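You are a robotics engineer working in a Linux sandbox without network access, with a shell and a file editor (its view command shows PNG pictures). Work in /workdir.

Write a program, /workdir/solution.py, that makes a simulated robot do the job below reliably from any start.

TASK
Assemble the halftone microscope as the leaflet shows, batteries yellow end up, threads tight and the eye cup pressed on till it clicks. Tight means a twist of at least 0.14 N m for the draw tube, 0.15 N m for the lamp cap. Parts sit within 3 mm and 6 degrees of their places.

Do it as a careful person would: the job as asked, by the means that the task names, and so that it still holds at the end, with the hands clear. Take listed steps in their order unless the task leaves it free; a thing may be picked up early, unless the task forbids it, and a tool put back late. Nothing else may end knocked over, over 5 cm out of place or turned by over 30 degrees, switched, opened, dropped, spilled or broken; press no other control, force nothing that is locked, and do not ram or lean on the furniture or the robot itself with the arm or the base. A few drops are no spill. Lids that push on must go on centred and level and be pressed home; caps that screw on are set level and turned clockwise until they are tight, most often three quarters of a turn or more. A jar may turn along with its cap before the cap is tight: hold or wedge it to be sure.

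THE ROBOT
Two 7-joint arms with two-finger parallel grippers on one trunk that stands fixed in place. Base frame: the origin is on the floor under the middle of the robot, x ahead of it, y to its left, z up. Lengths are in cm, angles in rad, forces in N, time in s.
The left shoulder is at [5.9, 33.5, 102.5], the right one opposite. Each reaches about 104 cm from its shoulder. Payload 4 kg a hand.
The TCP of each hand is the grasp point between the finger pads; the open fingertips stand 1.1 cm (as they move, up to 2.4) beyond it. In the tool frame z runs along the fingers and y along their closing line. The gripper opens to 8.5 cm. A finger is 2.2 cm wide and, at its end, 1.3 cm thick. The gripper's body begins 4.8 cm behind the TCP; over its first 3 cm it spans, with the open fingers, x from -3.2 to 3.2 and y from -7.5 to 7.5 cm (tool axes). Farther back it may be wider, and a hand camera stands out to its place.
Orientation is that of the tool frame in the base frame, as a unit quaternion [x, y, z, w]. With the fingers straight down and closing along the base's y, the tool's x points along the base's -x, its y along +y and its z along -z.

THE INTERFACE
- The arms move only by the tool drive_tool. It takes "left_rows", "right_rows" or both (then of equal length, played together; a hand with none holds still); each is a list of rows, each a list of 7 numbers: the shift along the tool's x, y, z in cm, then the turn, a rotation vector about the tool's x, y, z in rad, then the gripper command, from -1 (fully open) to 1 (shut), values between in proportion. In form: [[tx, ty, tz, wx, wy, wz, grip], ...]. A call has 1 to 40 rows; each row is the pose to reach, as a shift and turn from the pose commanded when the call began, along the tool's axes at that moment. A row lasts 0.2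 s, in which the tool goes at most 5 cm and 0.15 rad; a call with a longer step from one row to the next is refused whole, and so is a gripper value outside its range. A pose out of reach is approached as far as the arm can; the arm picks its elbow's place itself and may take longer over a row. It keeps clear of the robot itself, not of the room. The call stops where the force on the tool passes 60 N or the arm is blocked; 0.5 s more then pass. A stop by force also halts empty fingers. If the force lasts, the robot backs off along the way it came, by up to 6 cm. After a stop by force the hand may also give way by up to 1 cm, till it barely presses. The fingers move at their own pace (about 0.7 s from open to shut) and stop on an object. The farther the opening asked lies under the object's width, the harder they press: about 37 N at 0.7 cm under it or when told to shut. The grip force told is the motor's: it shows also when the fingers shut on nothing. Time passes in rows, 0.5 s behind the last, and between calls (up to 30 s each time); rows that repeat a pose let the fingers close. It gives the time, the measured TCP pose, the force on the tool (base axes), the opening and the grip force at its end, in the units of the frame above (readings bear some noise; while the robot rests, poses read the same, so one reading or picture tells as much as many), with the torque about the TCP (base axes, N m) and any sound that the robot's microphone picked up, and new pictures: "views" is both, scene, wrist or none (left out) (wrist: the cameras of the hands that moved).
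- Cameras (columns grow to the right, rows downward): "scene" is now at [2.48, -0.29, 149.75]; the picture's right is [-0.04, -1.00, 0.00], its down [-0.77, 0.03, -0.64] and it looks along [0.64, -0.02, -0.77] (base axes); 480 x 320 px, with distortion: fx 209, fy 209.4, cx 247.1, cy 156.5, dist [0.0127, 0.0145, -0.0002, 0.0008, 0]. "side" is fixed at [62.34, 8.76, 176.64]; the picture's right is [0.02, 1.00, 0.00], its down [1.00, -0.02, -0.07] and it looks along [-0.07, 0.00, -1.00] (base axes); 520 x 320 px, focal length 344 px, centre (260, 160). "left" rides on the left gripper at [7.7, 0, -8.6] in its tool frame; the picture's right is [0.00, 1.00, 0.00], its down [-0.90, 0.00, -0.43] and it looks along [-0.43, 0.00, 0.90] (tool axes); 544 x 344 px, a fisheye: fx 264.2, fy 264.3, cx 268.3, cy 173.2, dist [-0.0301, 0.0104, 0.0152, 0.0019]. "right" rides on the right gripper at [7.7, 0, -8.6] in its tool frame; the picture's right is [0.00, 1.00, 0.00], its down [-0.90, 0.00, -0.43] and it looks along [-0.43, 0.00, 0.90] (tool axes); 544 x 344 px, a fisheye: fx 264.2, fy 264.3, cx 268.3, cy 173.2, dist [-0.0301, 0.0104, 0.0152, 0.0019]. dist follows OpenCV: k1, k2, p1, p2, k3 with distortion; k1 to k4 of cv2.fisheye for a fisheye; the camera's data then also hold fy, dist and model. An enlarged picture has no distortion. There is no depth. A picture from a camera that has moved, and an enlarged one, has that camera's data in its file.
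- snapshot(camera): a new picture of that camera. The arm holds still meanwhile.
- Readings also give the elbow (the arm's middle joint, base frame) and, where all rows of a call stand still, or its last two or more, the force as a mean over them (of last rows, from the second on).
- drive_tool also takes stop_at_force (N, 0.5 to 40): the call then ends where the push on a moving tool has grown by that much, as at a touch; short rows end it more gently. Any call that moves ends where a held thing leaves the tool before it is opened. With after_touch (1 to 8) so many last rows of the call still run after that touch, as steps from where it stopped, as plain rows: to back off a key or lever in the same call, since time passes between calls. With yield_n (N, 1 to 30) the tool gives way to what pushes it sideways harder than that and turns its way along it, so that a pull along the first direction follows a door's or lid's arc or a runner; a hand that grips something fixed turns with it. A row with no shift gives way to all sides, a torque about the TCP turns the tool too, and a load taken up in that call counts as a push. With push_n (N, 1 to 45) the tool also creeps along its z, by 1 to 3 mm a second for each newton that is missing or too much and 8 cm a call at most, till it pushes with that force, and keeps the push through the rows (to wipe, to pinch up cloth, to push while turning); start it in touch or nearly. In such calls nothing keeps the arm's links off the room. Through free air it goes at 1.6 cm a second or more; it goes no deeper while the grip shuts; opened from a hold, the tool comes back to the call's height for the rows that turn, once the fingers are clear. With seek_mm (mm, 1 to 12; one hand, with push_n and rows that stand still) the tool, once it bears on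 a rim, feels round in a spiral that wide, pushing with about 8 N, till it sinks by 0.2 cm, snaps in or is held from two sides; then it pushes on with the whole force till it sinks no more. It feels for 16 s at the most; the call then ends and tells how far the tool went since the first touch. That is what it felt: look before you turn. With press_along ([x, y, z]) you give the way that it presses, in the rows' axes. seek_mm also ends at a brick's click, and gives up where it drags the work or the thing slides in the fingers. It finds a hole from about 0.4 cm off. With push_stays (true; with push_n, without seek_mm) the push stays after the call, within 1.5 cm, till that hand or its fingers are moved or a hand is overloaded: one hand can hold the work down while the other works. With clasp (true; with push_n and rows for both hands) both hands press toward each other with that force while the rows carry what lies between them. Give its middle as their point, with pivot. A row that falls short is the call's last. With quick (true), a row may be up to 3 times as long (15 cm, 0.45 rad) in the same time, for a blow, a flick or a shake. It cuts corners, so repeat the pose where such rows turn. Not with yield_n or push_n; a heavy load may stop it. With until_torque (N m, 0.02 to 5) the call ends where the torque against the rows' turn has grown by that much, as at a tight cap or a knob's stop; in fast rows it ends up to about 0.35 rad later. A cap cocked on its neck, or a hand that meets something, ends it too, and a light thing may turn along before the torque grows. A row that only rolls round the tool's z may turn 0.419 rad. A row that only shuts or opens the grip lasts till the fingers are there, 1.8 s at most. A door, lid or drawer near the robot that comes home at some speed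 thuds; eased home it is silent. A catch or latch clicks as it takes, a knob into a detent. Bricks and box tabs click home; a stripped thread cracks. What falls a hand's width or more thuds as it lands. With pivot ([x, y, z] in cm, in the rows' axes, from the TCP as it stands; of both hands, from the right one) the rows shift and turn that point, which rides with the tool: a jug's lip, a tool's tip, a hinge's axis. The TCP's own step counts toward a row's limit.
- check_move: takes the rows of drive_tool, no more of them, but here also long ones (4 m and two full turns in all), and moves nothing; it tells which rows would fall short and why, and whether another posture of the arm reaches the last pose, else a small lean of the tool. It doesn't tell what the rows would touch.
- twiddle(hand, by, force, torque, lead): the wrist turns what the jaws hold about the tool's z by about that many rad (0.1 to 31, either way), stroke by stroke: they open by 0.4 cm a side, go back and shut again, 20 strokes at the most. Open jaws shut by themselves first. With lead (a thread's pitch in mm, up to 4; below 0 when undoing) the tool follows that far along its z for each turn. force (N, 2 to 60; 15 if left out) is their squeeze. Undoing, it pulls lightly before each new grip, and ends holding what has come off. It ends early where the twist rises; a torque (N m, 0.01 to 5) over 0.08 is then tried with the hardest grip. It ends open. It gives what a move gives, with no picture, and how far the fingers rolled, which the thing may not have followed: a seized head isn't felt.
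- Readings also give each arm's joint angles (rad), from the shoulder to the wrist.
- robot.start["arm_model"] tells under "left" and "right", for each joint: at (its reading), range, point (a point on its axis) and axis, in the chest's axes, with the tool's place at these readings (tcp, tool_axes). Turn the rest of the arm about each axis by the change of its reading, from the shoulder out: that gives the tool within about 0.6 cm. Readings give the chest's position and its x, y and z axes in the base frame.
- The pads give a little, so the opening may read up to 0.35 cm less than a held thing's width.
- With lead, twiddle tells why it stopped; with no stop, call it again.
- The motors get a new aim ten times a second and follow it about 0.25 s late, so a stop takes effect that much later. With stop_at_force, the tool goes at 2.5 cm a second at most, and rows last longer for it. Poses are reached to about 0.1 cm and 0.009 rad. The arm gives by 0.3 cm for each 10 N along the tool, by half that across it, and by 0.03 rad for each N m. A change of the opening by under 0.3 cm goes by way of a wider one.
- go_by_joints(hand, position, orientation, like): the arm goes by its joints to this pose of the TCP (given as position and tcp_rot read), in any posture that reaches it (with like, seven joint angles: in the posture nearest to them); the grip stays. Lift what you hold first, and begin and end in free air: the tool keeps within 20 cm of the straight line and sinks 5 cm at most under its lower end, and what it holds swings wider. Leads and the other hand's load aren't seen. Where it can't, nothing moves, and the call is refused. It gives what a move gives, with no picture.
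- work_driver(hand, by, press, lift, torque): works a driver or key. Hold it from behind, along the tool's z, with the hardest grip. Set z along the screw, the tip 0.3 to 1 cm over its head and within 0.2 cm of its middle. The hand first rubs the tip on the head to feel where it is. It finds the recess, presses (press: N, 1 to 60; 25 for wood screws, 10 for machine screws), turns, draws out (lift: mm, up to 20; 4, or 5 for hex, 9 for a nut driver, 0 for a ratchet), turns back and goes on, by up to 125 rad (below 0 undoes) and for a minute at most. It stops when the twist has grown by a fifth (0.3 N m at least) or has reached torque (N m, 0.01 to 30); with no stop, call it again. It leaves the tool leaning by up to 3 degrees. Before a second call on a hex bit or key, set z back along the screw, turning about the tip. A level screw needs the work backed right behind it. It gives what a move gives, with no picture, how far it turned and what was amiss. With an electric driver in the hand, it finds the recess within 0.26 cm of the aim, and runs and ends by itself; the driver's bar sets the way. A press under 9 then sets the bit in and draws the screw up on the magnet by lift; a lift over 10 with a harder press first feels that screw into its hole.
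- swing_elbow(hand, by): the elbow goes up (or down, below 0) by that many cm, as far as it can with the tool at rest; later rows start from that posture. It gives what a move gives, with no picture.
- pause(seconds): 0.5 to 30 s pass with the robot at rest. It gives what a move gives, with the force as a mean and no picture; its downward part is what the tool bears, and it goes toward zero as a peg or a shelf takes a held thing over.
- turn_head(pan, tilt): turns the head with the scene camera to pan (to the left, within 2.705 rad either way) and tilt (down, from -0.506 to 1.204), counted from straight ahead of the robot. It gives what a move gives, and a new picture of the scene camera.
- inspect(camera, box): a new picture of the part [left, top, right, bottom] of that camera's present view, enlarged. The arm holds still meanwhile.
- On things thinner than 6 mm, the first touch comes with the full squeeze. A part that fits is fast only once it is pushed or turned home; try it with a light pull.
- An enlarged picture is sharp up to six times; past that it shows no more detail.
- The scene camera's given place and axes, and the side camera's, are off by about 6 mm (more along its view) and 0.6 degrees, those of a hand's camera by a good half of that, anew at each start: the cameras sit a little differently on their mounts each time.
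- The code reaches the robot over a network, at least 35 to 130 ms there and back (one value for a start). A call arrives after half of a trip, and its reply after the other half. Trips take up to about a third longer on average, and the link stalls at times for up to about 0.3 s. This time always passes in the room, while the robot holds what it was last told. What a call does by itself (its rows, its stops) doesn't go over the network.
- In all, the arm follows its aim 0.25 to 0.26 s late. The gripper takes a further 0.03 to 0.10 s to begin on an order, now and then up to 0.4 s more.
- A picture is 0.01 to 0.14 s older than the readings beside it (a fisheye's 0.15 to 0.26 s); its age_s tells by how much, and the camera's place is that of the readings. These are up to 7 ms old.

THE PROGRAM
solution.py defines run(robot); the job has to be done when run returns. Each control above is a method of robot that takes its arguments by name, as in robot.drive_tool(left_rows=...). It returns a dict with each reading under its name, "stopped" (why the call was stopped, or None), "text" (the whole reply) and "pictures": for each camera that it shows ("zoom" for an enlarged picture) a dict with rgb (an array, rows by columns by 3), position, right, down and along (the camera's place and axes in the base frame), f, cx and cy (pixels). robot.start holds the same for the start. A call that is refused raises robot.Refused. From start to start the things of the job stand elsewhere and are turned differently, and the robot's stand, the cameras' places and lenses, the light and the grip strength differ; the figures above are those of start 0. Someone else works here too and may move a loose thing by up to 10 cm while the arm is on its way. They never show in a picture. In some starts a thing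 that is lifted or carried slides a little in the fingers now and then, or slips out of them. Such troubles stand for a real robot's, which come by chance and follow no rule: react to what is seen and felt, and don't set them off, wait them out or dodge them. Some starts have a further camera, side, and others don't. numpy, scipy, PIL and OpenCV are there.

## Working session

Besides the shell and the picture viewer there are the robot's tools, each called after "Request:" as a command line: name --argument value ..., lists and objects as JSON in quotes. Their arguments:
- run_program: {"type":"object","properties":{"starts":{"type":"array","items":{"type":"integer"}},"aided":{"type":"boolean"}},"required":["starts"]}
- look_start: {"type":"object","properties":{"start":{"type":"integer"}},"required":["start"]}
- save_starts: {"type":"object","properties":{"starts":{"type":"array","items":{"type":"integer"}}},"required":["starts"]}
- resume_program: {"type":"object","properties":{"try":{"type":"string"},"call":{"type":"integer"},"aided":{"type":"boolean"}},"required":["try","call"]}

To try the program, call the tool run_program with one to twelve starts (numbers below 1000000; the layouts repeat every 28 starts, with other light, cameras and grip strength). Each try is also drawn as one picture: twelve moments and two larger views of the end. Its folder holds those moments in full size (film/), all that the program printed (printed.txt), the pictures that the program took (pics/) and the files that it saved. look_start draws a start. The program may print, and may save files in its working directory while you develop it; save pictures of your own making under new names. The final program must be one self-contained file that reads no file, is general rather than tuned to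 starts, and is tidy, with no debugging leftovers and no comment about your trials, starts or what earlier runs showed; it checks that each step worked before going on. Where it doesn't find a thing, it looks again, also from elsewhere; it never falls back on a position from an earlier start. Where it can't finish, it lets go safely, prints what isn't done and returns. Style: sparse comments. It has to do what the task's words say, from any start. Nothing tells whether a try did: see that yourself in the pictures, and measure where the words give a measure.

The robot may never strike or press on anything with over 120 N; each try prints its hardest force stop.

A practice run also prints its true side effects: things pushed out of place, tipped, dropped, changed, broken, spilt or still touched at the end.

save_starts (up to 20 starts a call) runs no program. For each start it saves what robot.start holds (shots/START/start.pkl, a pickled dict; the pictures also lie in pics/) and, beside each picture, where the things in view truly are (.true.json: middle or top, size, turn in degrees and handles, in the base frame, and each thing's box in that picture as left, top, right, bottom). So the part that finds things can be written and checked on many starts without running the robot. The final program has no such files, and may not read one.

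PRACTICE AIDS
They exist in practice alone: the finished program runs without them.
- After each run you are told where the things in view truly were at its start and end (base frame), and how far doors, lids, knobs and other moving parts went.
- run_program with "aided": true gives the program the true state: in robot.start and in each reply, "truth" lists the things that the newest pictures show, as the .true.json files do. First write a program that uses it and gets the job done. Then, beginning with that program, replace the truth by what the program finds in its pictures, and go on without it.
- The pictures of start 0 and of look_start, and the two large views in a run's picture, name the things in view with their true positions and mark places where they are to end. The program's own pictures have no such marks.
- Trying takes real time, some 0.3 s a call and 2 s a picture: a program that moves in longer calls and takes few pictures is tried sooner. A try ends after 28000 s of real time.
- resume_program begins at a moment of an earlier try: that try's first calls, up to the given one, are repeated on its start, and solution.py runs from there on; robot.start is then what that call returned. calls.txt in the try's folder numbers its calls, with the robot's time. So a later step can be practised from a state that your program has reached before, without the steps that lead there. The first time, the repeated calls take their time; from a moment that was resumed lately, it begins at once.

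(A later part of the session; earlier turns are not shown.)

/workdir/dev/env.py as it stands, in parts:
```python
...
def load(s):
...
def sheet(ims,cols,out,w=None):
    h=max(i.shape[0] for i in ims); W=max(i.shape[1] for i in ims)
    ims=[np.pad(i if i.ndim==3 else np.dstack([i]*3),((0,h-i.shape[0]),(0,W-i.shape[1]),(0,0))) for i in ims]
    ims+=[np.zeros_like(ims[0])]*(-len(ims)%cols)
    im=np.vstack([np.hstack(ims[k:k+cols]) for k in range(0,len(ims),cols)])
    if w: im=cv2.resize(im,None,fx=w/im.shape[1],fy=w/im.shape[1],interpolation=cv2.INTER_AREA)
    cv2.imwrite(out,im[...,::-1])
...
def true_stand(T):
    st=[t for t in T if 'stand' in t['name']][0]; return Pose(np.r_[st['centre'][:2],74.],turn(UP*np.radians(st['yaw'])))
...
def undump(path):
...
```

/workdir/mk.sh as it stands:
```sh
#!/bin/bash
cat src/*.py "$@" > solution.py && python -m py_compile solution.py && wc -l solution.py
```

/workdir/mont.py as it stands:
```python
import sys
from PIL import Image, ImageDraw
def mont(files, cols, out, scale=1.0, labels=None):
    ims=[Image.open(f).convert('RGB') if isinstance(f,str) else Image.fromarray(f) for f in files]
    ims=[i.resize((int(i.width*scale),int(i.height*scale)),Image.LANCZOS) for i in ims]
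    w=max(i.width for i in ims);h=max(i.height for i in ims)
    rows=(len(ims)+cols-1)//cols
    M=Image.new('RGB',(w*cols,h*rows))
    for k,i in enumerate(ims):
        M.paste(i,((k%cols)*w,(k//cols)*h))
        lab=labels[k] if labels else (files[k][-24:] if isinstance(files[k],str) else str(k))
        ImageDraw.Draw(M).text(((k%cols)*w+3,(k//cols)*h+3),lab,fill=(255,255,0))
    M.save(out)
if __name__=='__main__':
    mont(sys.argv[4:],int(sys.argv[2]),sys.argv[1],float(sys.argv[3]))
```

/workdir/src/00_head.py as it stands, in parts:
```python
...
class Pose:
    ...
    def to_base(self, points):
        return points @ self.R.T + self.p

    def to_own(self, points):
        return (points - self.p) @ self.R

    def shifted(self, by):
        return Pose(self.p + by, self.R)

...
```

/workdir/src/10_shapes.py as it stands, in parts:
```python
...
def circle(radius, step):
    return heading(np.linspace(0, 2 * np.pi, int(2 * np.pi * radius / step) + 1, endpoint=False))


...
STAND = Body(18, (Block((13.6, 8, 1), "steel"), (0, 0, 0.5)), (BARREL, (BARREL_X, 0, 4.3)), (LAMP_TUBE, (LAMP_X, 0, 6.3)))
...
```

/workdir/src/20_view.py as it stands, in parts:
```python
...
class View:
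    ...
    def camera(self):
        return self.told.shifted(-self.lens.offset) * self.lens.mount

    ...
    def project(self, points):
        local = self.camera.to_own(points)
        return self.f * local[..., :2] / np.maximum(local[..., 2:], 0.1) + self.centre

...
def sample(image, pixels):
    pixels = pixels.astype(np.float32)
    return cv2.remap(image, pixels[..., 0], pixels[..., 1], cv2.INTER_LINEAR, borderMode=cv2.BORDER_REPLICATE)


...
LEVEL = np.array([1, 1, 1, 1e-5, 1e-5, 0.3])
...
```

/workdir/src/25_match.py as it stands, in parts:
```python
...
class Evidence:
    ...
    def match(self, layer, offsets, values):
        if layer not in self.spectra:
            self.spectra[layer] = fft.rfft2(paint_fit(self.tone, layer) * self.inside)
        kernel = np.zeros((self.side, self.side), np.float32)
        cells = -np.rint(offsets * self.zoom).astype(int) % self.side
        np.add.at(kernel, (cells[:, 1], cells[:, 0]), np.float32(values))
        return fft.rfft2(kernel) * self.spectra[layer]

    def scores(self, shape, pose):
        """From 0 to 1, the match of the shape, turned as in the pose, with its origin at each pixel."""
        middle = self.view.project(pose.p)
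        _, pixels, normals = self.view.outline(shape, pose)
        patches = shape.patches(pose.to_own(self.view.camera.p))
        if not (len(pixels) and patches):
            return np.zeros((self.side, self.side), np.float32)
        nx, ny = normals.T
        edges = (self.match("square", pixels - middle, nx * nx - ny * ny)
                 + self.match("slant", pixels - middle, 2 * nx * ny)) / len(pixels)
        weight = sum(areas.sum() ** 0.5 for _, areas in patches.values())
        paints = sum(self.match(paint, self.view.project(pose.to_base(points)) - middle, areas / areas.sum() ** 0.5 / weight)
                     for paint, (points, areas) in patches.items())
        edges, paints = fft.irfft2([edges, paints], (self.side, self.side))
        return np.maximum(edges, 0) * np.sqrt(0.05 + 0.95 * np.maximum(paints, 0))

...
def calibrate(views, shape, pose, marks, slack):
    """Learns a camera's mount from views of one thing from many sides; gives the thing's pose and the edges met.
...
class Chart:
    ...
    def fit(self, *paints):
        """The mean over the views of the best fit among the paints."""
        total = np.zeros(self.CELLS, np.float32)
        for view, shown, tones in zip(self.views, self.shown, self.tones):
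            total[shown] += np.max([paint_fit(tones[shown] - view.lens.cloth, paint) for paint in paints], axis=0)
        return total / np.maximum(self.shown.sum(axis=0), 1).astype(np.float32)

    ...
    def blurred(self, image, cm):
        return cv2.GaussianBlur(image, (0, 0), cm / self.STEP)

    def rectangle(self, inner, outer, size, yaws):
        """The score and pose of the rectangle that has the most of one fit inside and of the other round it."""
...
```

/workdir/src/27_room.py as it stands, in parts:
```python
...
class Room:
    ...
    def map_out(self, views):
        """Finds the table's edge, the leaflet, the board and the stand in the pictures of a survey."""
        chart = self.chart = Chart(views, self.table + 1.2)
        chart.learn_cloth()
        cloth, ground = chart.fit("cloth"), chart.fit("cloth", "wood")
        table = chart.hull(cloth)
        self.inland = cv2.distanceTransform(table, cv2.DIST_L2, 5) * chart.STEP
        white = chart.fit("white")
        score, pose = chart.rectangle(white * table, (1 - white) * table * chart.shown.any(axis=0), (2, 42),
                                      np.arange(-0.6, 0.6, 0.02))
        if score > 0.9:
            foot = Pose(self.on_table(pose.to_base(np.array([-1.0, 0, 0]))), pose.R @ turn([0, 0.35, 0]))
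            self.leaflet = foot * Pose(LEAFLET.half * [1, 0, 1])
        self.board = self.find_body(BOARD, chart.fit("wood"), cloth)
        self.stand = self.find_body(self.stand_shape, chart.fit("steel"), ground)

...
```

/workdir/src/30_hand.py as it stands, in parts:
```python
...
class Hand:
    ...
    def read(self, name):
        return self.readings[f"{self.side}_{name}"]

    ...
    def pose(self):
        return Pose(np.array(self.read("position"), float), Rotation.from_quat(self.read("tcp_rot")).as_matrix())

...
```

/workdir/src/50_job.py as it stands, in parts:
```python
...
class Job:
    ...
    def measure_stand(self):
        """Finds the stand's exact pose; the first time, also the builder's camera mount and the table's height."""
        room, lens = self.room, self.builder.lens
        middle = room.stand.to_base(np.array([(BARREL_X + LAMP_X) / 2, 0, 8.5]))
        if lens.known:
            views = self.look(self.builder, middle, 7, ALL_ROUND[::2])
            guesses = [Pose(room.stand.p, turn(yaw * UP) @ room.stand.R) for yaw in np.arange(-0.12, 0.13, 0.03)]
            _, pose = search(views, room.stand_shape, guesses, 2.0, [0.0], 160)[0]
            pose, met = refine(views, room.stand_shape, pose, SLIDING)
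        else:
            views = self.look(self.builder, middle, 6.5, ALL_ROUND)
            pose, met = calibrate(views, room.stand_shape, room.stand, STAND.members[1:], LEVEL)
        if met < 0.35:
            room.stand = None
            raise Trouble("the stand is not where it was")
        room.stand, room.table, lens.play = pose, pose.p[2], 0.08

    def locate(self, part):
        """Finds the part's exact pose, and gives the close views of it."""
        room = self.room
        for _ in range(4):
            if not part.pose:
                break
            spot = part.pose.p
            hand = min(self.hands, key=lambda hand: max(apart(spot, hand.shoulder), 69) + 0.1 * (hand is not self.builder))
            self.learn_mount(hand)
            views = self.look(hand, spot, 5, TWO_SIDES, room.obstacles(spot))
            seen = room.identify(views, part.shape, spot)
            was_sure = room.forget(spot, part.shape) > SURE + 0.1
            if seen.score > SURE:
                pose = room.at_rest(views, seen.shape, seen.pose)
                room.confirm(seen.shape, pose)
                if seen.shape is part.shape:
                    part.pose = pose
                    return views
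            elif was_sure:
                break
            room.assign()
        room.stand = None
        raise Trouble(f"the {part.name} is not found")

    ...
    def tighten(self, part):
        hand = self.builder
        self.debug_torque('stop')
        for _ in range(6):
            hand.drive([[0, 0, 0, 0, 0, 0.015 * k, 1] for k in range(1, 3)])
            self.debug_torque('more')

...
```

View /workdir/v/a.png

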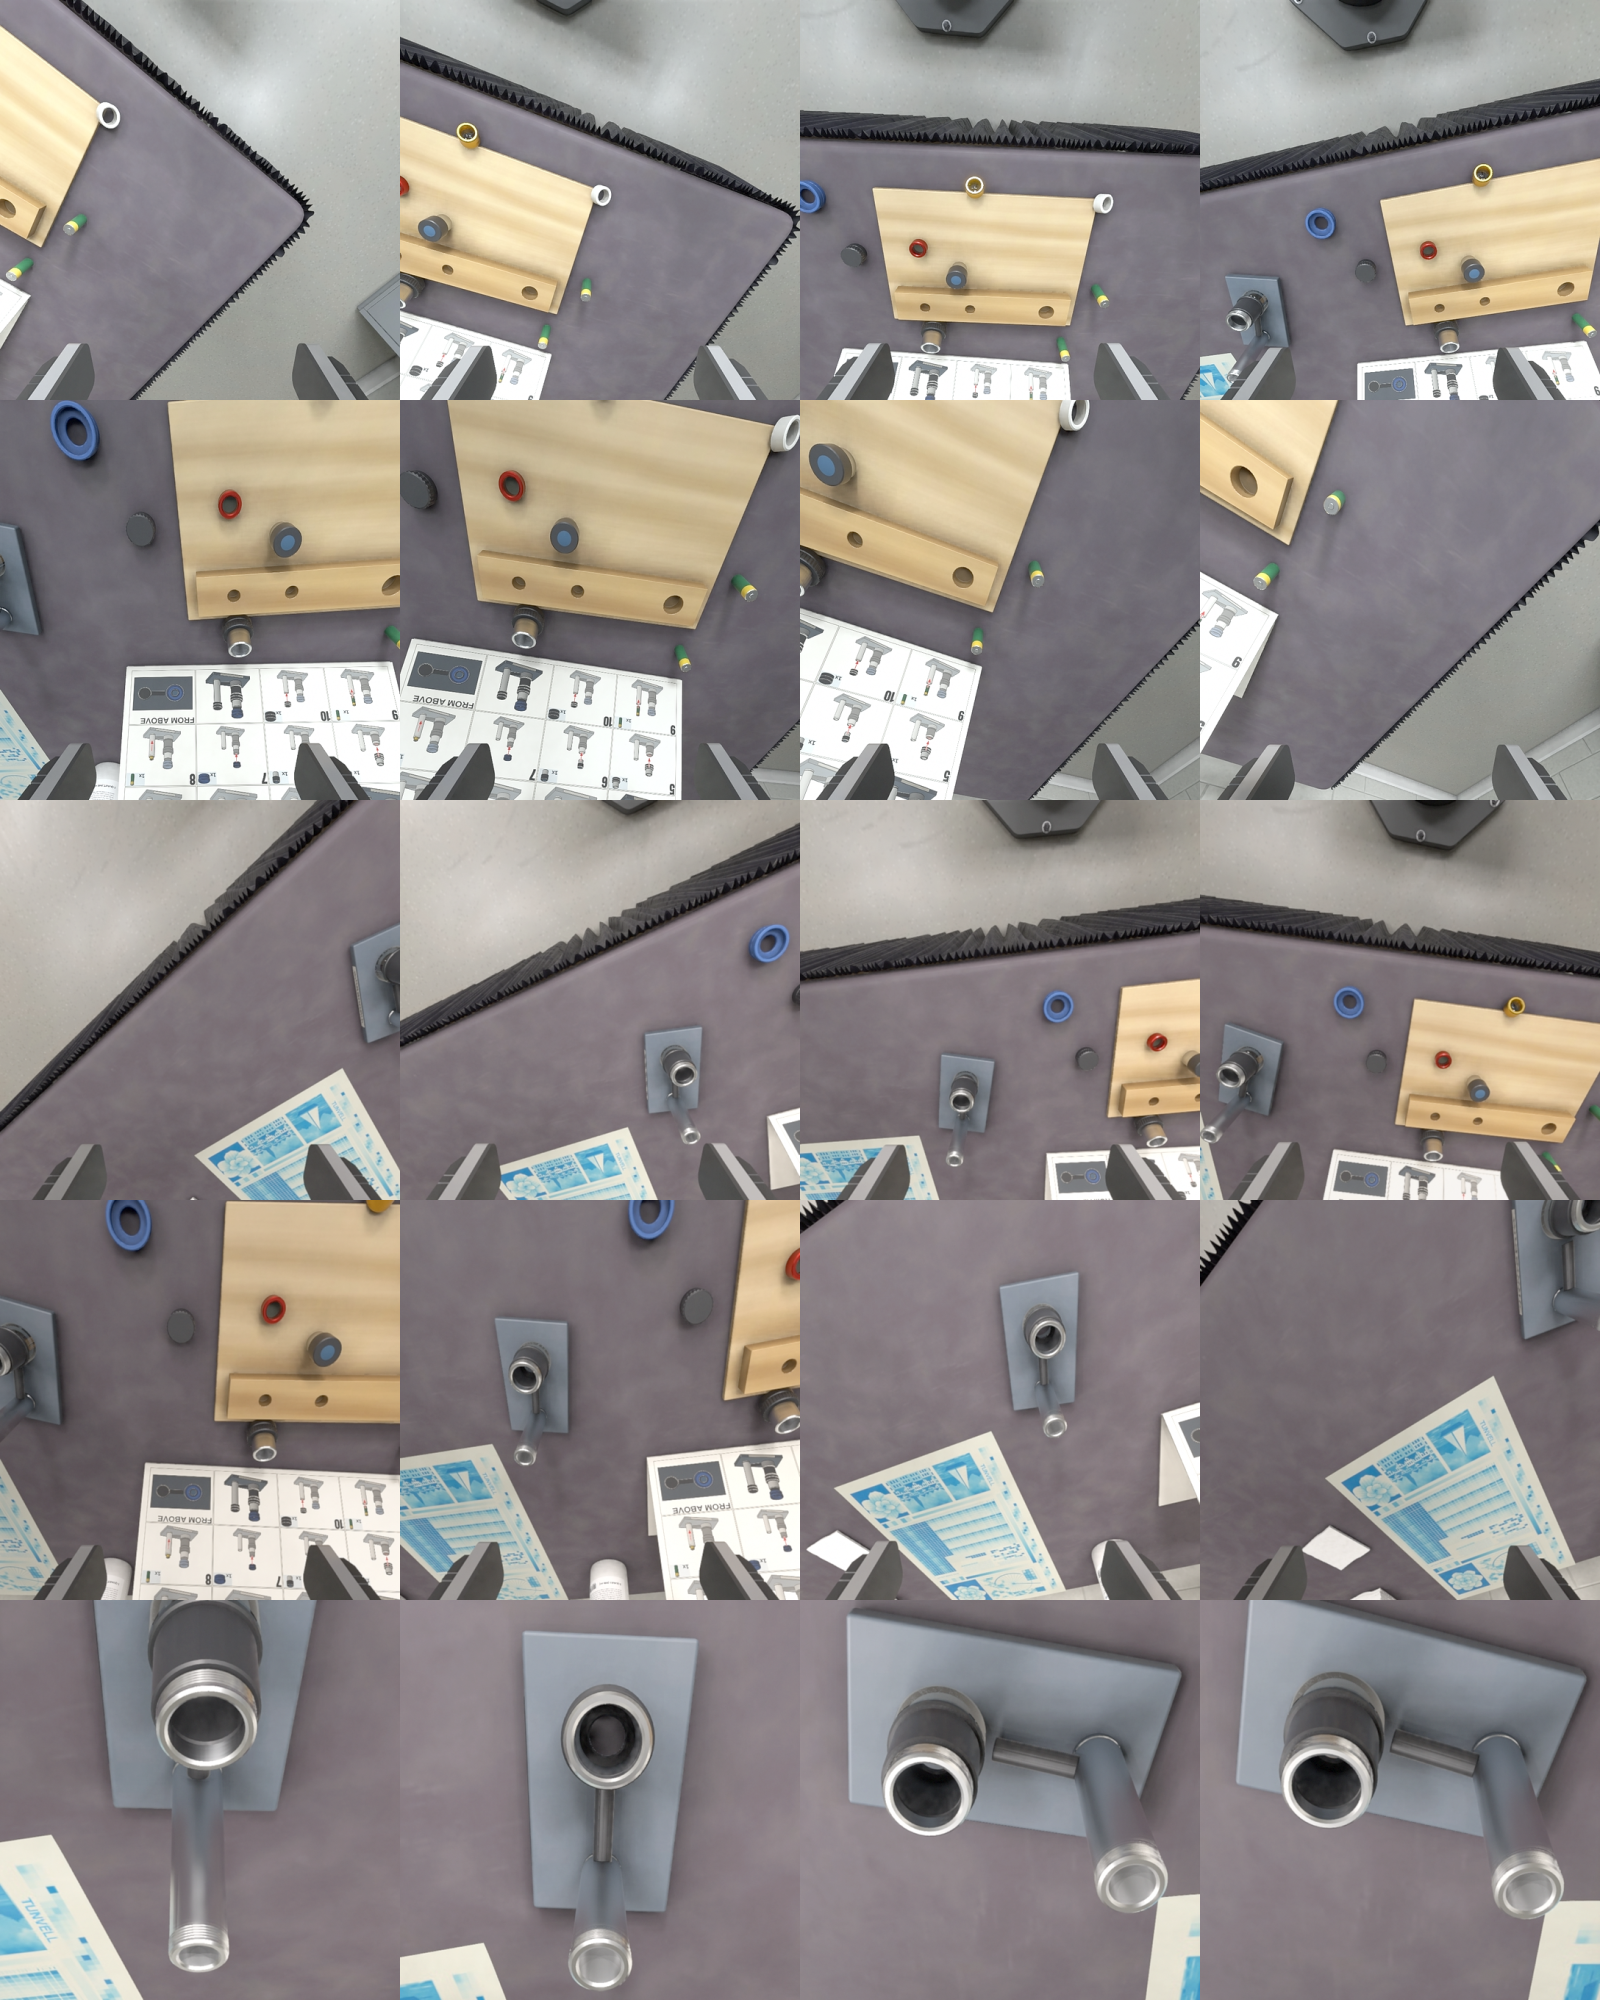

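```bash
cd /workdir && python - <<'E'
def sub(f,a,b,n=1):
    s=open(f).read(); assert s.count(a)>=1,(f,a); open(f,'w').write(s.replace(a,b) if n==0 else s.replace(a,b,n))
f='src/25_match.py'
sub(f,'''        patches = shape.patches(pose.to_own(self.view.camera.p))
        if not (len(pixels) and patches):
            return np.zeros((self.side, self.side), np.float32)
''','')
sub(f,''' / len(pixels)
''',''' / max(len(pixels), 1)
        patches = shape.patches(pose.to_own(self.view.camera.p))
''')
sub(f,'''        paints = sum(self.match(paint, self.view.project(pose.to_base(points)) - middle, areas / areas.sum() ** 0.5 / weight)
                     for paint, (points, areas) in patches.items())
''','''        paints = np.zeros_like(edges)
        for paint, (points, areas) in patches.items():
            paints += self.match(paint, self.view.project(pose.to_base(points)) - middle, areas / areas.sum() ** 0.5 / weight)
''')
sub('src/50_job.py','''        if met < 0.35:
            room.stand = None
''','''        if met < 0.35:
            room.stand = None
            lens.mount = lens.mount if lens.known else Pose(np.zeros(3))
''')
E
cat > dev/b2.py <<'E'
exec(open('/workdir/dev/env.py').read())
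ims=[]
for s in (0,1,4,8,13,18):
    D=undump('/workdir/runs/019_start%d/views.pkl'%s)[0]; r=Room(); r.map_out(D['views']); c=r.chart
    rgb=np.sum([sample(v.rgb.astype(np.float32),v.project(c.points))*sh[...,None] for v,sh in zip(c.views,c.shown)],axis=0)/np.maximum(c.shown.sum(0),1)[...,None]
    im=np.ascontiguousarray((255*(rgb/255)**0.7).astype(np.uint8))
    white=c.fit('white'); table=(r.inland>0)
    sc,po=c.rectangle(white*table,(1-white)*table*c.shown.any(axis=0),(2,42),np.arange(-0.6,0.6,0.02))
    w2=white*table*(c.points[...,1]<po.p[1]-25)
    print(s,sc,po.p,'print',c.rectangle(w2,(1-white)*table*c.shown.any(axis=0),(2,42),np.arange(-0.6,0.6,0.02))[0])
    for y in (-21,21):
        q=(po.to_base(np.array([0,y,0.]))[:2]-c.CORNER)/c.STEP; cv2.circle(im,(int(q[1]),int(q[0])),3,(255,0,0),-1)
    ims+=[im,np.uint8(255*white*table),np.uint8(30*c.shown.sum(0))]
sheet(ims,3,'/workdir/v/a.png')
V,T,L=load(0); vs=[v for v in V if v.tag=='microscope stand']; st=true_stand(T)
print(calibrate(vs,STAND,st.shifted(np.array([.3,.3,0])),STAND.members[1:],LEVEL),st.p)
E
OMP_NUM_THREADS=1 python dev/b2.py
```

```text
0 1.6057609 [82.5 11.  75.2] print 1.4533668
1 1.5333984 [89.25 18.75 75.2 ] print 1.4153732
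4 1.4968874 [86.  -5.  75.2] print 1.1457605
8 1.5208676 [73.5  11.25 75.2 ] print 1.3039254
13 1.5565153 [91.5  6.  75.2] print 1.3606358
18 1.5270962 [84.25  2.75 75.2 ] print 1.2646713
(Pose(p=array([ 67.673, -23.319,  74.019]), R=array([[ 0.976,  0.216,  0.   ],
       [-0.216,  0.976,  0.   ],
       [-0.   , -0.   ,  1.   ]])), np.float64(0.5562347404250375)) [ 67.7 -23.3  74. ]
```

View /workdir/v/a.png

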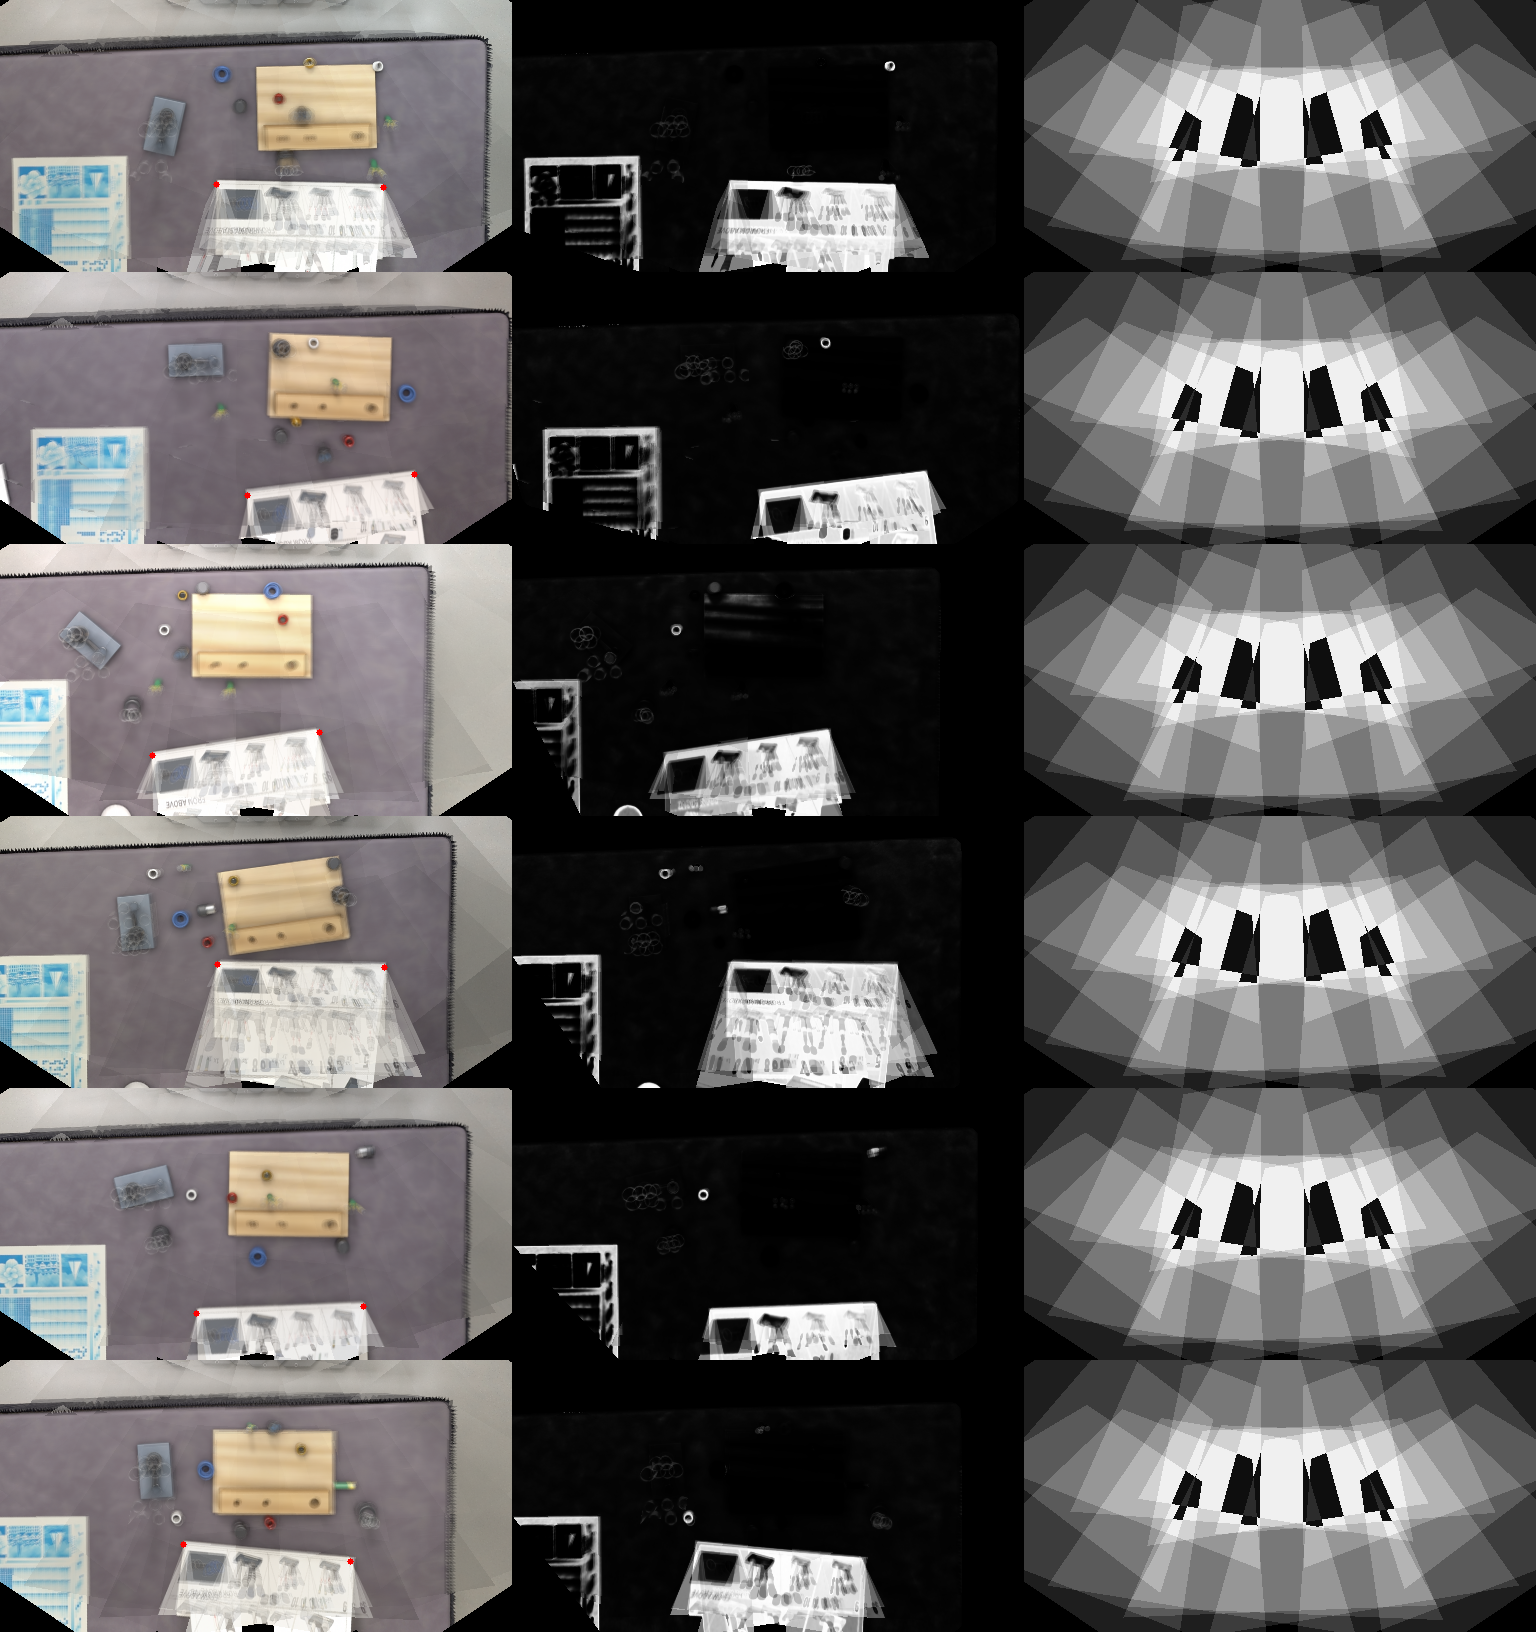

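```bash
cd /workdir && python - <<'E'
def sub(f,a,b,n=1):
    s=open(f).read(); assert s.count(a)>=1,(f,a); open(f,'w').write(s.replace(a,b) if n==0 else s.replace(a,b,n))
sub('src/27_room.py','''        white = chart.fit("white")
        score, pose = chart.rectangle(white * table, (1 - white) * table * chart.shown.any(axis=0), (2, 42),
                                      np.arange(-0.6, 0.6, 0.02))
        if score > 0.9:
''','''        white = chart.fit("white") * table
        broad = white * np.minimum(chart.blurred(white, 4) / 0.35, 1)
        score, pose = chart.rectangle(broad, (table - white) * chart.shown.any(axis=0), (2, 42), np.arange(-0.6, 0.6, 0.02))
        if score > 1.1:
''')
sub('src/50_job.py','for _ in range(6):\n                try:','for _ in range(4):\n                try:')
E
cat > dev/b2.py <<'E'
exec(open('/workdir/dev/env.py').read())
for s in (0,1,4,8,13,18):
    D=undump('/workdir/runs/019_start%d/views.pkl'%s)[0]; r=Room(); r.map_out(D['views']); c=r.chart
    table=(r.inland>0); white=c.fit('white')*table; broad = white * np.minimum(c.blurred(white, 4) / 0.35, 1)
    sc,po=c.rectangle(broad,(table-white)*c.shown.any(axis=0),(2,42),np.arange(-0.6,0.6,0.02))
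    w2=broad*(c.points[...,1]<po.p[1]-25)
    print(s,sc,po.p,r.leaflet.p,'print',c.rectangle(w2,(table-white)*c.shown.any(axis=0),(2,42),np.arange(-0.6,0.6,0.02))[0])
E
OMP_NUM_THREADS=1 python dev/b2.py; ./mk.sh dev/dbg.py
```

```text
0 1.5572718 [82.5 11.  75.2] [95.863 10.733 84.192] print 1.2121115
1 1.5031496 [89.25 18.75 75.2 ] [102.52   20.35   84.192] print 1.1859319
4 1.4334366 [86.  -5.  75.2] [99.235 -3.135 84.192] print 1.0261474
8 1.4703199 [73.5 11.5 75.2] [86.863 11.233 84.192] print 1.1278548
13 1.5229241 [91.5  6.  75.2] [104.855   6.534  84.192] print 1.1458173
18 1.4742882 [84.25  2.75 75.2 ] [97.549  1.416 84.192] print 1.0920315
1517 solution.py
```

Request:
run_program --starts '[0,1,8]' --aided true

```text
start 0: the program ran to its end; ended at 1112 s after 682 calls; force stops 0; side effects: none; picture: runs/020_start0/film.png
truly, at the start (base frame, cm): microscope stand middle [67.7, -23.3, 79.8], turned -13.0 degrees; objective lens middle [51.9, 13.3, 75.2], turned -78.0 degrees; spacer ring middle [52.7, 30.5, 75.2], turned 87.0 degrees; scale ring middle [60.7, 5.6, 75.6], turned -105.0 degrees; eyepiece middle [63.7, 11.4, 76.9], turned -24.0 degrees; lamp battery middle [77.2, 29.6, 76.5], turned -90.0 degrees; lamp battery middle [66.1, 33.2, 76.5], turned 65.0 degrees; draw tube middle [75.7, 7.2, 76.9], turned -18.0 degrees; eye cup middle [54.6, -8.7, 75.0], turned 135.0 degrees; lamp cap middle [62.7, -4.1, 75.0], turned -82.0 degrees; microscope parts board middle [63.2, 15.1, 75.5], turned -89.0 degrees
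truly, at the end (base frame, cm): microscope stand middle [67.7, -23.3, 79.8], turned -13.0 degrees; objective lens middle [65.0, -22.7, 78.3], turned -122.0 degrees; spacer ring middle [65.0, -22.7, 79.7], turned -43.0 degrees; scale ring middle [65.0, -22.7, 81.1], turned -54.0 degrees; eyepiece middle [65.0, -22.7, 85.6], turned -42.0 degrees; lamp battery middle [71.8, -24.2, 83.3], turned -137.0 degrees; lamp battery middle [71.8, -24.3, 78.3], turned 17.0 degrees; draw tube middle [65.0, -22.7, 83.2], turned -170.0 degrees; eye cup middle [65.0, -22.7, 87.9], turned 118.0 degrees; lamp cap middle [71.8, -24.3, 85.8], turned 82.0 degrees
truly, parts that move: plate cleaner flip lid turns from 0 (shut) to 140 (open) degrees: 125 at the start, 125 to 125 on the way, 125 at the end
    3.44] [-0.  0. -1.] w 1.42/1.44 36.5
 764   hold [-0.04 -0.    0.06] [-0.  0.  0.] met 0.77 prior err [-0.05  0.04 -0.08] tilt 0/0
 785 first battery at [59.25  5.23 77.3 ] err [ 0.05  0.03 -0.1 ] tilt 0/0
 798   took right slant 0.00 plan [0.   0.   3.43] held [-0.06 -0.    3.36] [ 0.  0. -1.] w 1.45/1.44 37.3
 802   stand check [-0.09  0.01  0.  ] met 0.57 err [-0.02 -0.   -0.1 ] tilt 0/0
 804   hold [ 0.04 -0.   -0.02] [0. 0. 0.] met 0.68 prior err [ 0.01 -0.01 -0.11] tilt 1/0
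 814    touch [ 0.   -0.05 -3.33] F [0.5, 0.4, 0.6]
 815    pushed [ 0.06 -0.02 -3.35] F [-1.1, 0.3, 2.9]
 825   seat err [ 0.08 -0.03 -0.1 ] tilt 0/0
 836 second battery at [77.17 29.61 76.4 ] err [-0.03  0.01 -0.1 ] tilt 0/0
 850   took left slant 0.15 plan [ 0.19 -0.    3.58] held [ 0.21 -0.    3.63] [-0.15 -0.   -0.99] w 1.42/1.44 36.7
 854   hold [-0.02 -0.   -0.01] [ 0. -0. -0.] met 0.68 prior err [-0.04  0.   -0.09] tilt 1/0
 876 second battery at [59.36  5.2  77.3 ] err [-0.04  0.   -0.1 ] tilt 0/0
 889   took right slant 0.00 plan [0.   0.   3.43] held [ 0.07 -0.    3.43] [ 0.01 -0.   -1.  ] w 1.39/1.44 36.4
 893   stand check [-0.08 -0.02  0.  ] met 0.57 err [-0.02 -0.   -0.1 ] tilt 0/0
 895   hold [ 0.04 -0.   -0.02] [0. 0. 0.] met 0.70 prior err [ 0.01  0.02 -0.11] tilt 1/0
 909    touch [ 0.02 -0.02 -3.42] F [-0.3, -0.2, 1.0]
 910    pushed [ 0.02 -0.03 -3.42] F [-1.1, -1.0, 3.8]
 920   seat err [-0.02 -0.03 -0.1 ] tilt 0/0
 929 lamp cap at [62.67 -4.12 74.95] err [-0.03 -0.02 -0.05] tilt 0/0
 942   took right slant 0.00 plan [0.   0.   2.31] held [ 0.13 -0.    2.29] [ 0.  0. -1.] w 3.03/3.04 36.9
 947   stand check [-0.04 -0.01 -0.  ] met 0.55 err [-0.02 -0.   -0.1 ] tilt 0/0
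 949   hold [-0.02 -0.    0.04] [0.01 0.   0.  ] met 0.77 prior err [ 0.01  0.03 -0.11] tilt 0/0
 953    touch [ 0.02 -0.01 -0.39] F [0.0, -2.1, -0.6]
 954    pushed [ 0.02  0.   -0.39] F [-2.7, -3.0, 3.7]
1065    ! right drive_tool ['stopped in row 2 (right hand): the torque grew by the amount asked; the commanded pose is now the measured one'] 
1068    stop twist 3.841 z 88.29 [-0.03 -0.05 -0.05 -0.04]
1072    more twist 3.864 z 88.29 [0.19 0.13 0.16 0.17]
1076    more twist 3.894 z 88.29 [0.17 0.15 0.17 0.15]
1081    more twist 3.923 z 88.29 [0.16 0.19 0.16 0.17]
1085    more twist 3.954 z 88.29 [0.18 0.13 0.17 0.18]
1089    more twist 3.985 z 88.29 [0.18 0.19 0.19 0.2 ]
1094    more twist 4.012 z 88.29 [0.21 0.16 0.18 0.18]
1108   seat err [-0.02  0.07 -0.1 ] tilt 0/0
real 954 s cpu 129

start 1: the program ran to its end; ended at 1145 s after 720 calls; force stops 0; side effects: none; picture: runs/020_start1/film.png
truly, at the start (base frame, cm): microscope stand middle [58.0, -15.2, 79.8], turned 92.0 degrees; objective lens middle [73.2, 9.8, 75.2], turned 168.0 degrees; spacer ring middle [53.4, 14.0, 75.6], turned 31.0 degrees; scale ring middle [78.1, 22.9, 74.7], turned -58.0 degrees; eyepiece middle [80.0, 16.6, 76.0], turned -9.0 degrees; lamp battery middle [63.0, 19.5, 77.4], turned -18.0 degrees; lamp battery middle [70.0, -8.9, 76.5], turned -137.0 degrees; draw tube middle [54.6, 6.0, 77.3], turned 26.0 degrees; eye cup middle [66.0, 37.2, 75.0], turned -52.0 degrees; lamp cap middle [76.8, 6.0, 75.0], turned -142.0 degrees; microscope parts board middle [62.2, 18.3, 75.5], turned -92.0 degrees
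truly, at the end (base frame, cm): microscope stand middle [58.0, -15.2, 79.8], turned 92.0 degrees; objective lens middle [58.1, -18.0, 78.3], turned 99.0 degrees; spacer ring middle [58.1, -18.0, 79.7], turned 31.0 degrees; scale ring middle [58.1, -18.0, 81.1], turned 28.0 degrees; eyepiece middle [58.1, -17.9, 85.6], turned -134.0 degrees; lamp battery middle [57.9, -11.0, 78.3], turned -49.0 degrees; lamp battery middle [57.9, -11.0, 83.3], turned -140.0 degrees; draw tube middle [58.1, -18.0, 83.2], turned 165.0 degrees; eye cup middle [58.1, -17.9, 87.9], turned -133.0 degrees; lamp cap middle [57.9, -11.0, 85.8], turned 152.0 degrees
0.   0.   3.43] held [0.15 0.   3.68] [ 0. -0. -1.] w 1.44/1.44 42.9
 802   hold [-0.01  0.   -0.02] [-0. -0. -0.] met 0.66 prior err [ 0.08  0.04 -0.  ] tilt 1/0
 822 first battery at [57.51  7.02 77.42] err [0.01 0.02 0.02] tilt 0/0
 835   took right slant 0.00 plan [0.   0.   3.43] held [-0.12 -0.    3.38] [-0. -0. -1.] w 1.42/1.44 42.6
 838   stand check [ 0.04  0.04 -0.  ] met 0.55 err [0.05 0.02 0.02] tilt 0/0
 840   hold [0.01 0.   0.07] [-0.  0.  0.] met 0.71 prior err [ 0.07 -0.03  0.06] tilt 0/0
 854    touch [ 0.05 -0.07 -3.49] F [-0.4, -0.1, 0.9]
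 855    pushed [ 0.05 -0.06 -3.49] F [-0.2, -0.7, 4.4]
 864   seat err [-0.04  0.02  0.02] tilt 0/0
 873 second battery at [70.03 -8.88 76.52] err [0.03 0.02 0.02] tilt 0/0
 885   took right slant 0.00 plan [0.   0.   3.43] held [-0.01 -0.    3.37] [-0.  0. -1.] w 1.39/1.44 42.6
 888   stand check [ 0.    0.02 -0.  ] met 0.53 err [0.05 0.02 0.02] tilt 0/0
 890   hold [ 0.02 -0.   -0.01] [ 0.  0. -0.] met 0.71 prior err [ 0.05  0.03 -0.01] tilt 1/0
 895    touch [ 0.08  0.03 -0.2 ] F [0.0, -2.0, -0.4]
 896    pushed [ 0.09  0.05 -0.18] F [-0.7, -1.5, 3.2]
 907   seat err [-0.04  0.02  0.02] tilt 0/0
 919 lamp cap at [76.83  6.01 75.07] err [0.03 0.01 0.07] tilt 0/0
 936   took left slant 0.15 plan [-0.03  0.    2.47] held [-0.16 -0.    2.45] [ 0.15  0.   -0.99] w 2.96/3.04 43.0
 942   hold [-0.07  0.    0.05] [-0.  0. -0.] met 0.63 prior err [ 0.   -0.06  0.06] tilt 0/0
 964 lamp cap at [59.78 -0.24 75.07] err [ 0.08 -0.04  0.07] tilt 0/0
 976   took right slant 0.00 plan [0.   0.   2.31] held [-0.07  0.    2.07] [-0. -0. -1.] w 2.98/3.04 42.6
 980   stand check [ 0.04  0.01 -0.  ] met 0.41 err [0.05 0.02 0.02] tilt 0/0
 982   hold [-0.07  0.    0.08] [-0.  0.  0.] met 0.72 prior err [ 0.   -0.   -0.02] tilt 0/0
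 991    touch [-0.   -0.01 -0.39] F [0.1, 0.5, 0.6]
 993    pushed [ 0.01 -0.01 -0.39] F [-2.7, -1.2, 2.2]
1097    ! right drive_tool ['stopped in row 8 (right hand): the torque grew by the amount asked; the commanded pose is now the measured one'] 
1100    stop twist 3.646 z 87.90 [ 0.   -0.03  0.05  0.02]
1104    more twist 3.672 z 87.91 [0.08 0.08 0.11 0.06]
1108    more twist 3.702 z 87.91 [0.06 0.08 0.08 0.06]
1112    more twist 3.732 z 87.91 [0.11 0.13 0.1  0.11]
1116    more twist 3.760 z 87.91 [0.16 0.1  0.12 0.15]
1120    more twist 3.790 z 87.92 [0.13 0.2  0.12 0.17]
1124    more twist 3.822 z 87.92 [0.14 0.12 0.15 0.1 ]
1140   seat err [-0.04  0.02  0.02] tilt 0/0
real 1006 s cpu 138

start 8: the program ran to its end; ended at 1025 s after 618 calls; force stops 0; side effects: none; picture: runs/020_start8/film.png
truly, at the start (base frame, cm): microscope stand middle [62.2, -30.4, 79.8], turned -174.0 degrees; objective lens middle [51.8, -6.1, 75.6], turned -150.0 degrees; spacer ring middle [50.1, -26.0, 74.7], turned -77.0 degrees; scale ring middle [67.4, -12.5, 74.7], turned -51.0 degrees; eyepiece middle [59.0, -12.7, 75.4], turned -170.0 degrees; lamp battery middle [48.4, -18.0, 76.5], turned 9.0 degrees; lamp battery middle [63.3, -6.4, 77.4], turned 102.0 degrees; draw tube middle [55.3, 20.4, 77.3], turned 173.0 degrees; eye cup middle [61.3, -19.2, 75.0], turned -55.0 degrees; lamp cap middle [47.6, 18.7, 75.9], turned 155.0 degrees; microscope parts board middle [58.3, 6.5, 75.5], turned -82.0 degrees
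truly, at the end (base frame, cm): microscope stand middle [62.3, -30.4, 79.8], turned -176.0 degrees; objective lens middle [65.0, -30.3, 78.3], turned 177.0 degrees; spacer ring middle [65.1, -30.3, 79.7], turned -88.0 degrees; scale ring middle [65.0, -30.3, 81.1], turned -69.0 degrees; eyepiece middle [65.1, -30.2, 85.7], turned -156.0 degrees; lamp battery middle [58.1, -30.7, 83.3], turned -6.0 degrees; lamp battery middle [58.0, -30.7, 78.3], turned 87.0 degrees; draw tube middle [65.1, -30.3, 83.3], turned -57.0 degrees; eye cup middle [57.3, -9.2, 75.8], turned -35.0 degrees; lamp cap middle [58.1, -30.7, 85.8], turned -115.0 degrees
truly, parts that move: plate cleaner flip lid turns from 0 (shut) to 140 (open) degrees: 125 at the start, 125 to 125 on the way, 125 at the end
held [ 0.03 -0.    2.19] [ 0. -0. -1.] w 3.89/3.92 22.0
 690   stand check [ 0.09 -0.16 -0.  ] met 0.58 err [-0.01  0.15  0.01] tilt 0/0
 692   hold [-0.01  0.    0.02] [0. 0. 0.] met 0.75 prior err [ 0.02 -0.01 -0.04] tilt 0/0
 701    touch [-0.1   0.12 -0.07] F [-1.5, 0.0, 0.6]
 703    pushed [-0.12  0.18 -0.56] F [-3.2, 0.7, 8.1]
 714   seat err [ 0.18 -0.17 -0.29] tilt 20/0
 723 first battery at [63.38 -6.38 77.41] err [0.08 0.02 0.01] tilt 0/0
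 738   took right slant 0.00 plan [0.   0.   3.43] held [ 0.05 -0.    3.6 ] [ 0.  0. -1.] w 1.39/1.44 21.1
 741   stand check [ 0.08 -0.11  0.  ] met 0.48 err [-0.01  0.15  0.01] tilt 0/0
 743   hold [ 0.01 -0.    0.19] [0.01 0.   0.  ] met 0.80 prior err [0.02 0.02 0.17] tilt 1/0
 751    touch [ 0.03 -0.07 -3.69] F [0.5, 0.6, 0.3]
 753    pushed [ 0.03 -0.07 -3.69] F [-1.6, -0.1, 3.4]
 762   seat err [0.01 0.03 0.01] tilt 0/0
 772 second battery at [ 48.44 -17.98  76.51] err [0.04 0.02 0.01] tilt 0/0
 785   took right slant 0.00 plan [0.   0.   3.43] held [ 0.1  -0.    3.58] [-0.  0. -1.] w 1.39/1.44 21.1
 788   stand check [ 0.08 -0.09  0.  ] met 0.47 err [-0.01  0.15  0.01] tilt 0/0
 789   hold [-0.04 -0.    0.06] [-0.01  0.    0.  ] met 0.80 prior err [-0.02 -0.06 -0.09] tilt 0/0
 796    touch [-0.04 -0.05 -1.64] F [1.0, 0.4, -0.1]
 797    pushed [-0.03 -0.04 -1.92] F [3.0, -1.1, 0.4]
 808   seat err [-0.09  0.03  0.01] tilt 0/0
 820 lamp cap at [47.65 18.7  75.96] err [ 0.05 -0.    0.06] tilt 0/0
 833   took right slant 0.00 plan [0.   0.   2.31] held [-0.1  -0.    2.22] [-0.  0. -1.] w 2.97/3.04 21.5
 839   stand check [ 0.08 -0.11  0.  ] met 0.41 err [-0.01  0.15  0.01] tilt 0/0
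 841   hold [-0.05  0.    0.12] [ 0.  0. -0.] met 0.77 prior err [ 0.   -0.03 -0.01] tilt 0/0
 851    touch [ 0.01 -0.04 -0.37] F [0.1, -0.8, 0.1]
 852    pushed [ 0.01 -0.04 -0.37] F [-1.2, -1.4, 3.9]
 970    ! right drive_tool ['heard: thud'] 
 975    ! right drive_tool ['stopped in row 3 (right hand): the torque grew by the amount asked; the commanded pose is now the measured one'] 
 979    stop twist 4.122 z 88.18 [-0.03 -0.08  0.01 -0.01]
 983    more twist 4.145 z 88.18 [0.16 0.17 0.14 0.14]
 987    more twist 4.175 z 88.18 [0.15 0.14 0.19 0.13]
 991    more twist 4.210 z 88.18 [0.16 0.11 0.16 0.13]
 996    more twist 4.237 z 88.18 [0.14 0.19 0.17 0.13]
1000    more twist 4.270 z 88.20 [0.2  0.2  0.13 0.17]
1004    more twist 4.295 z 88.19 [0.17 0.13 0.18 0.2 ]
1022   seat err [ 0.01 -0.07  0.01] tilt 0/0
real 933 s cpu 136
```

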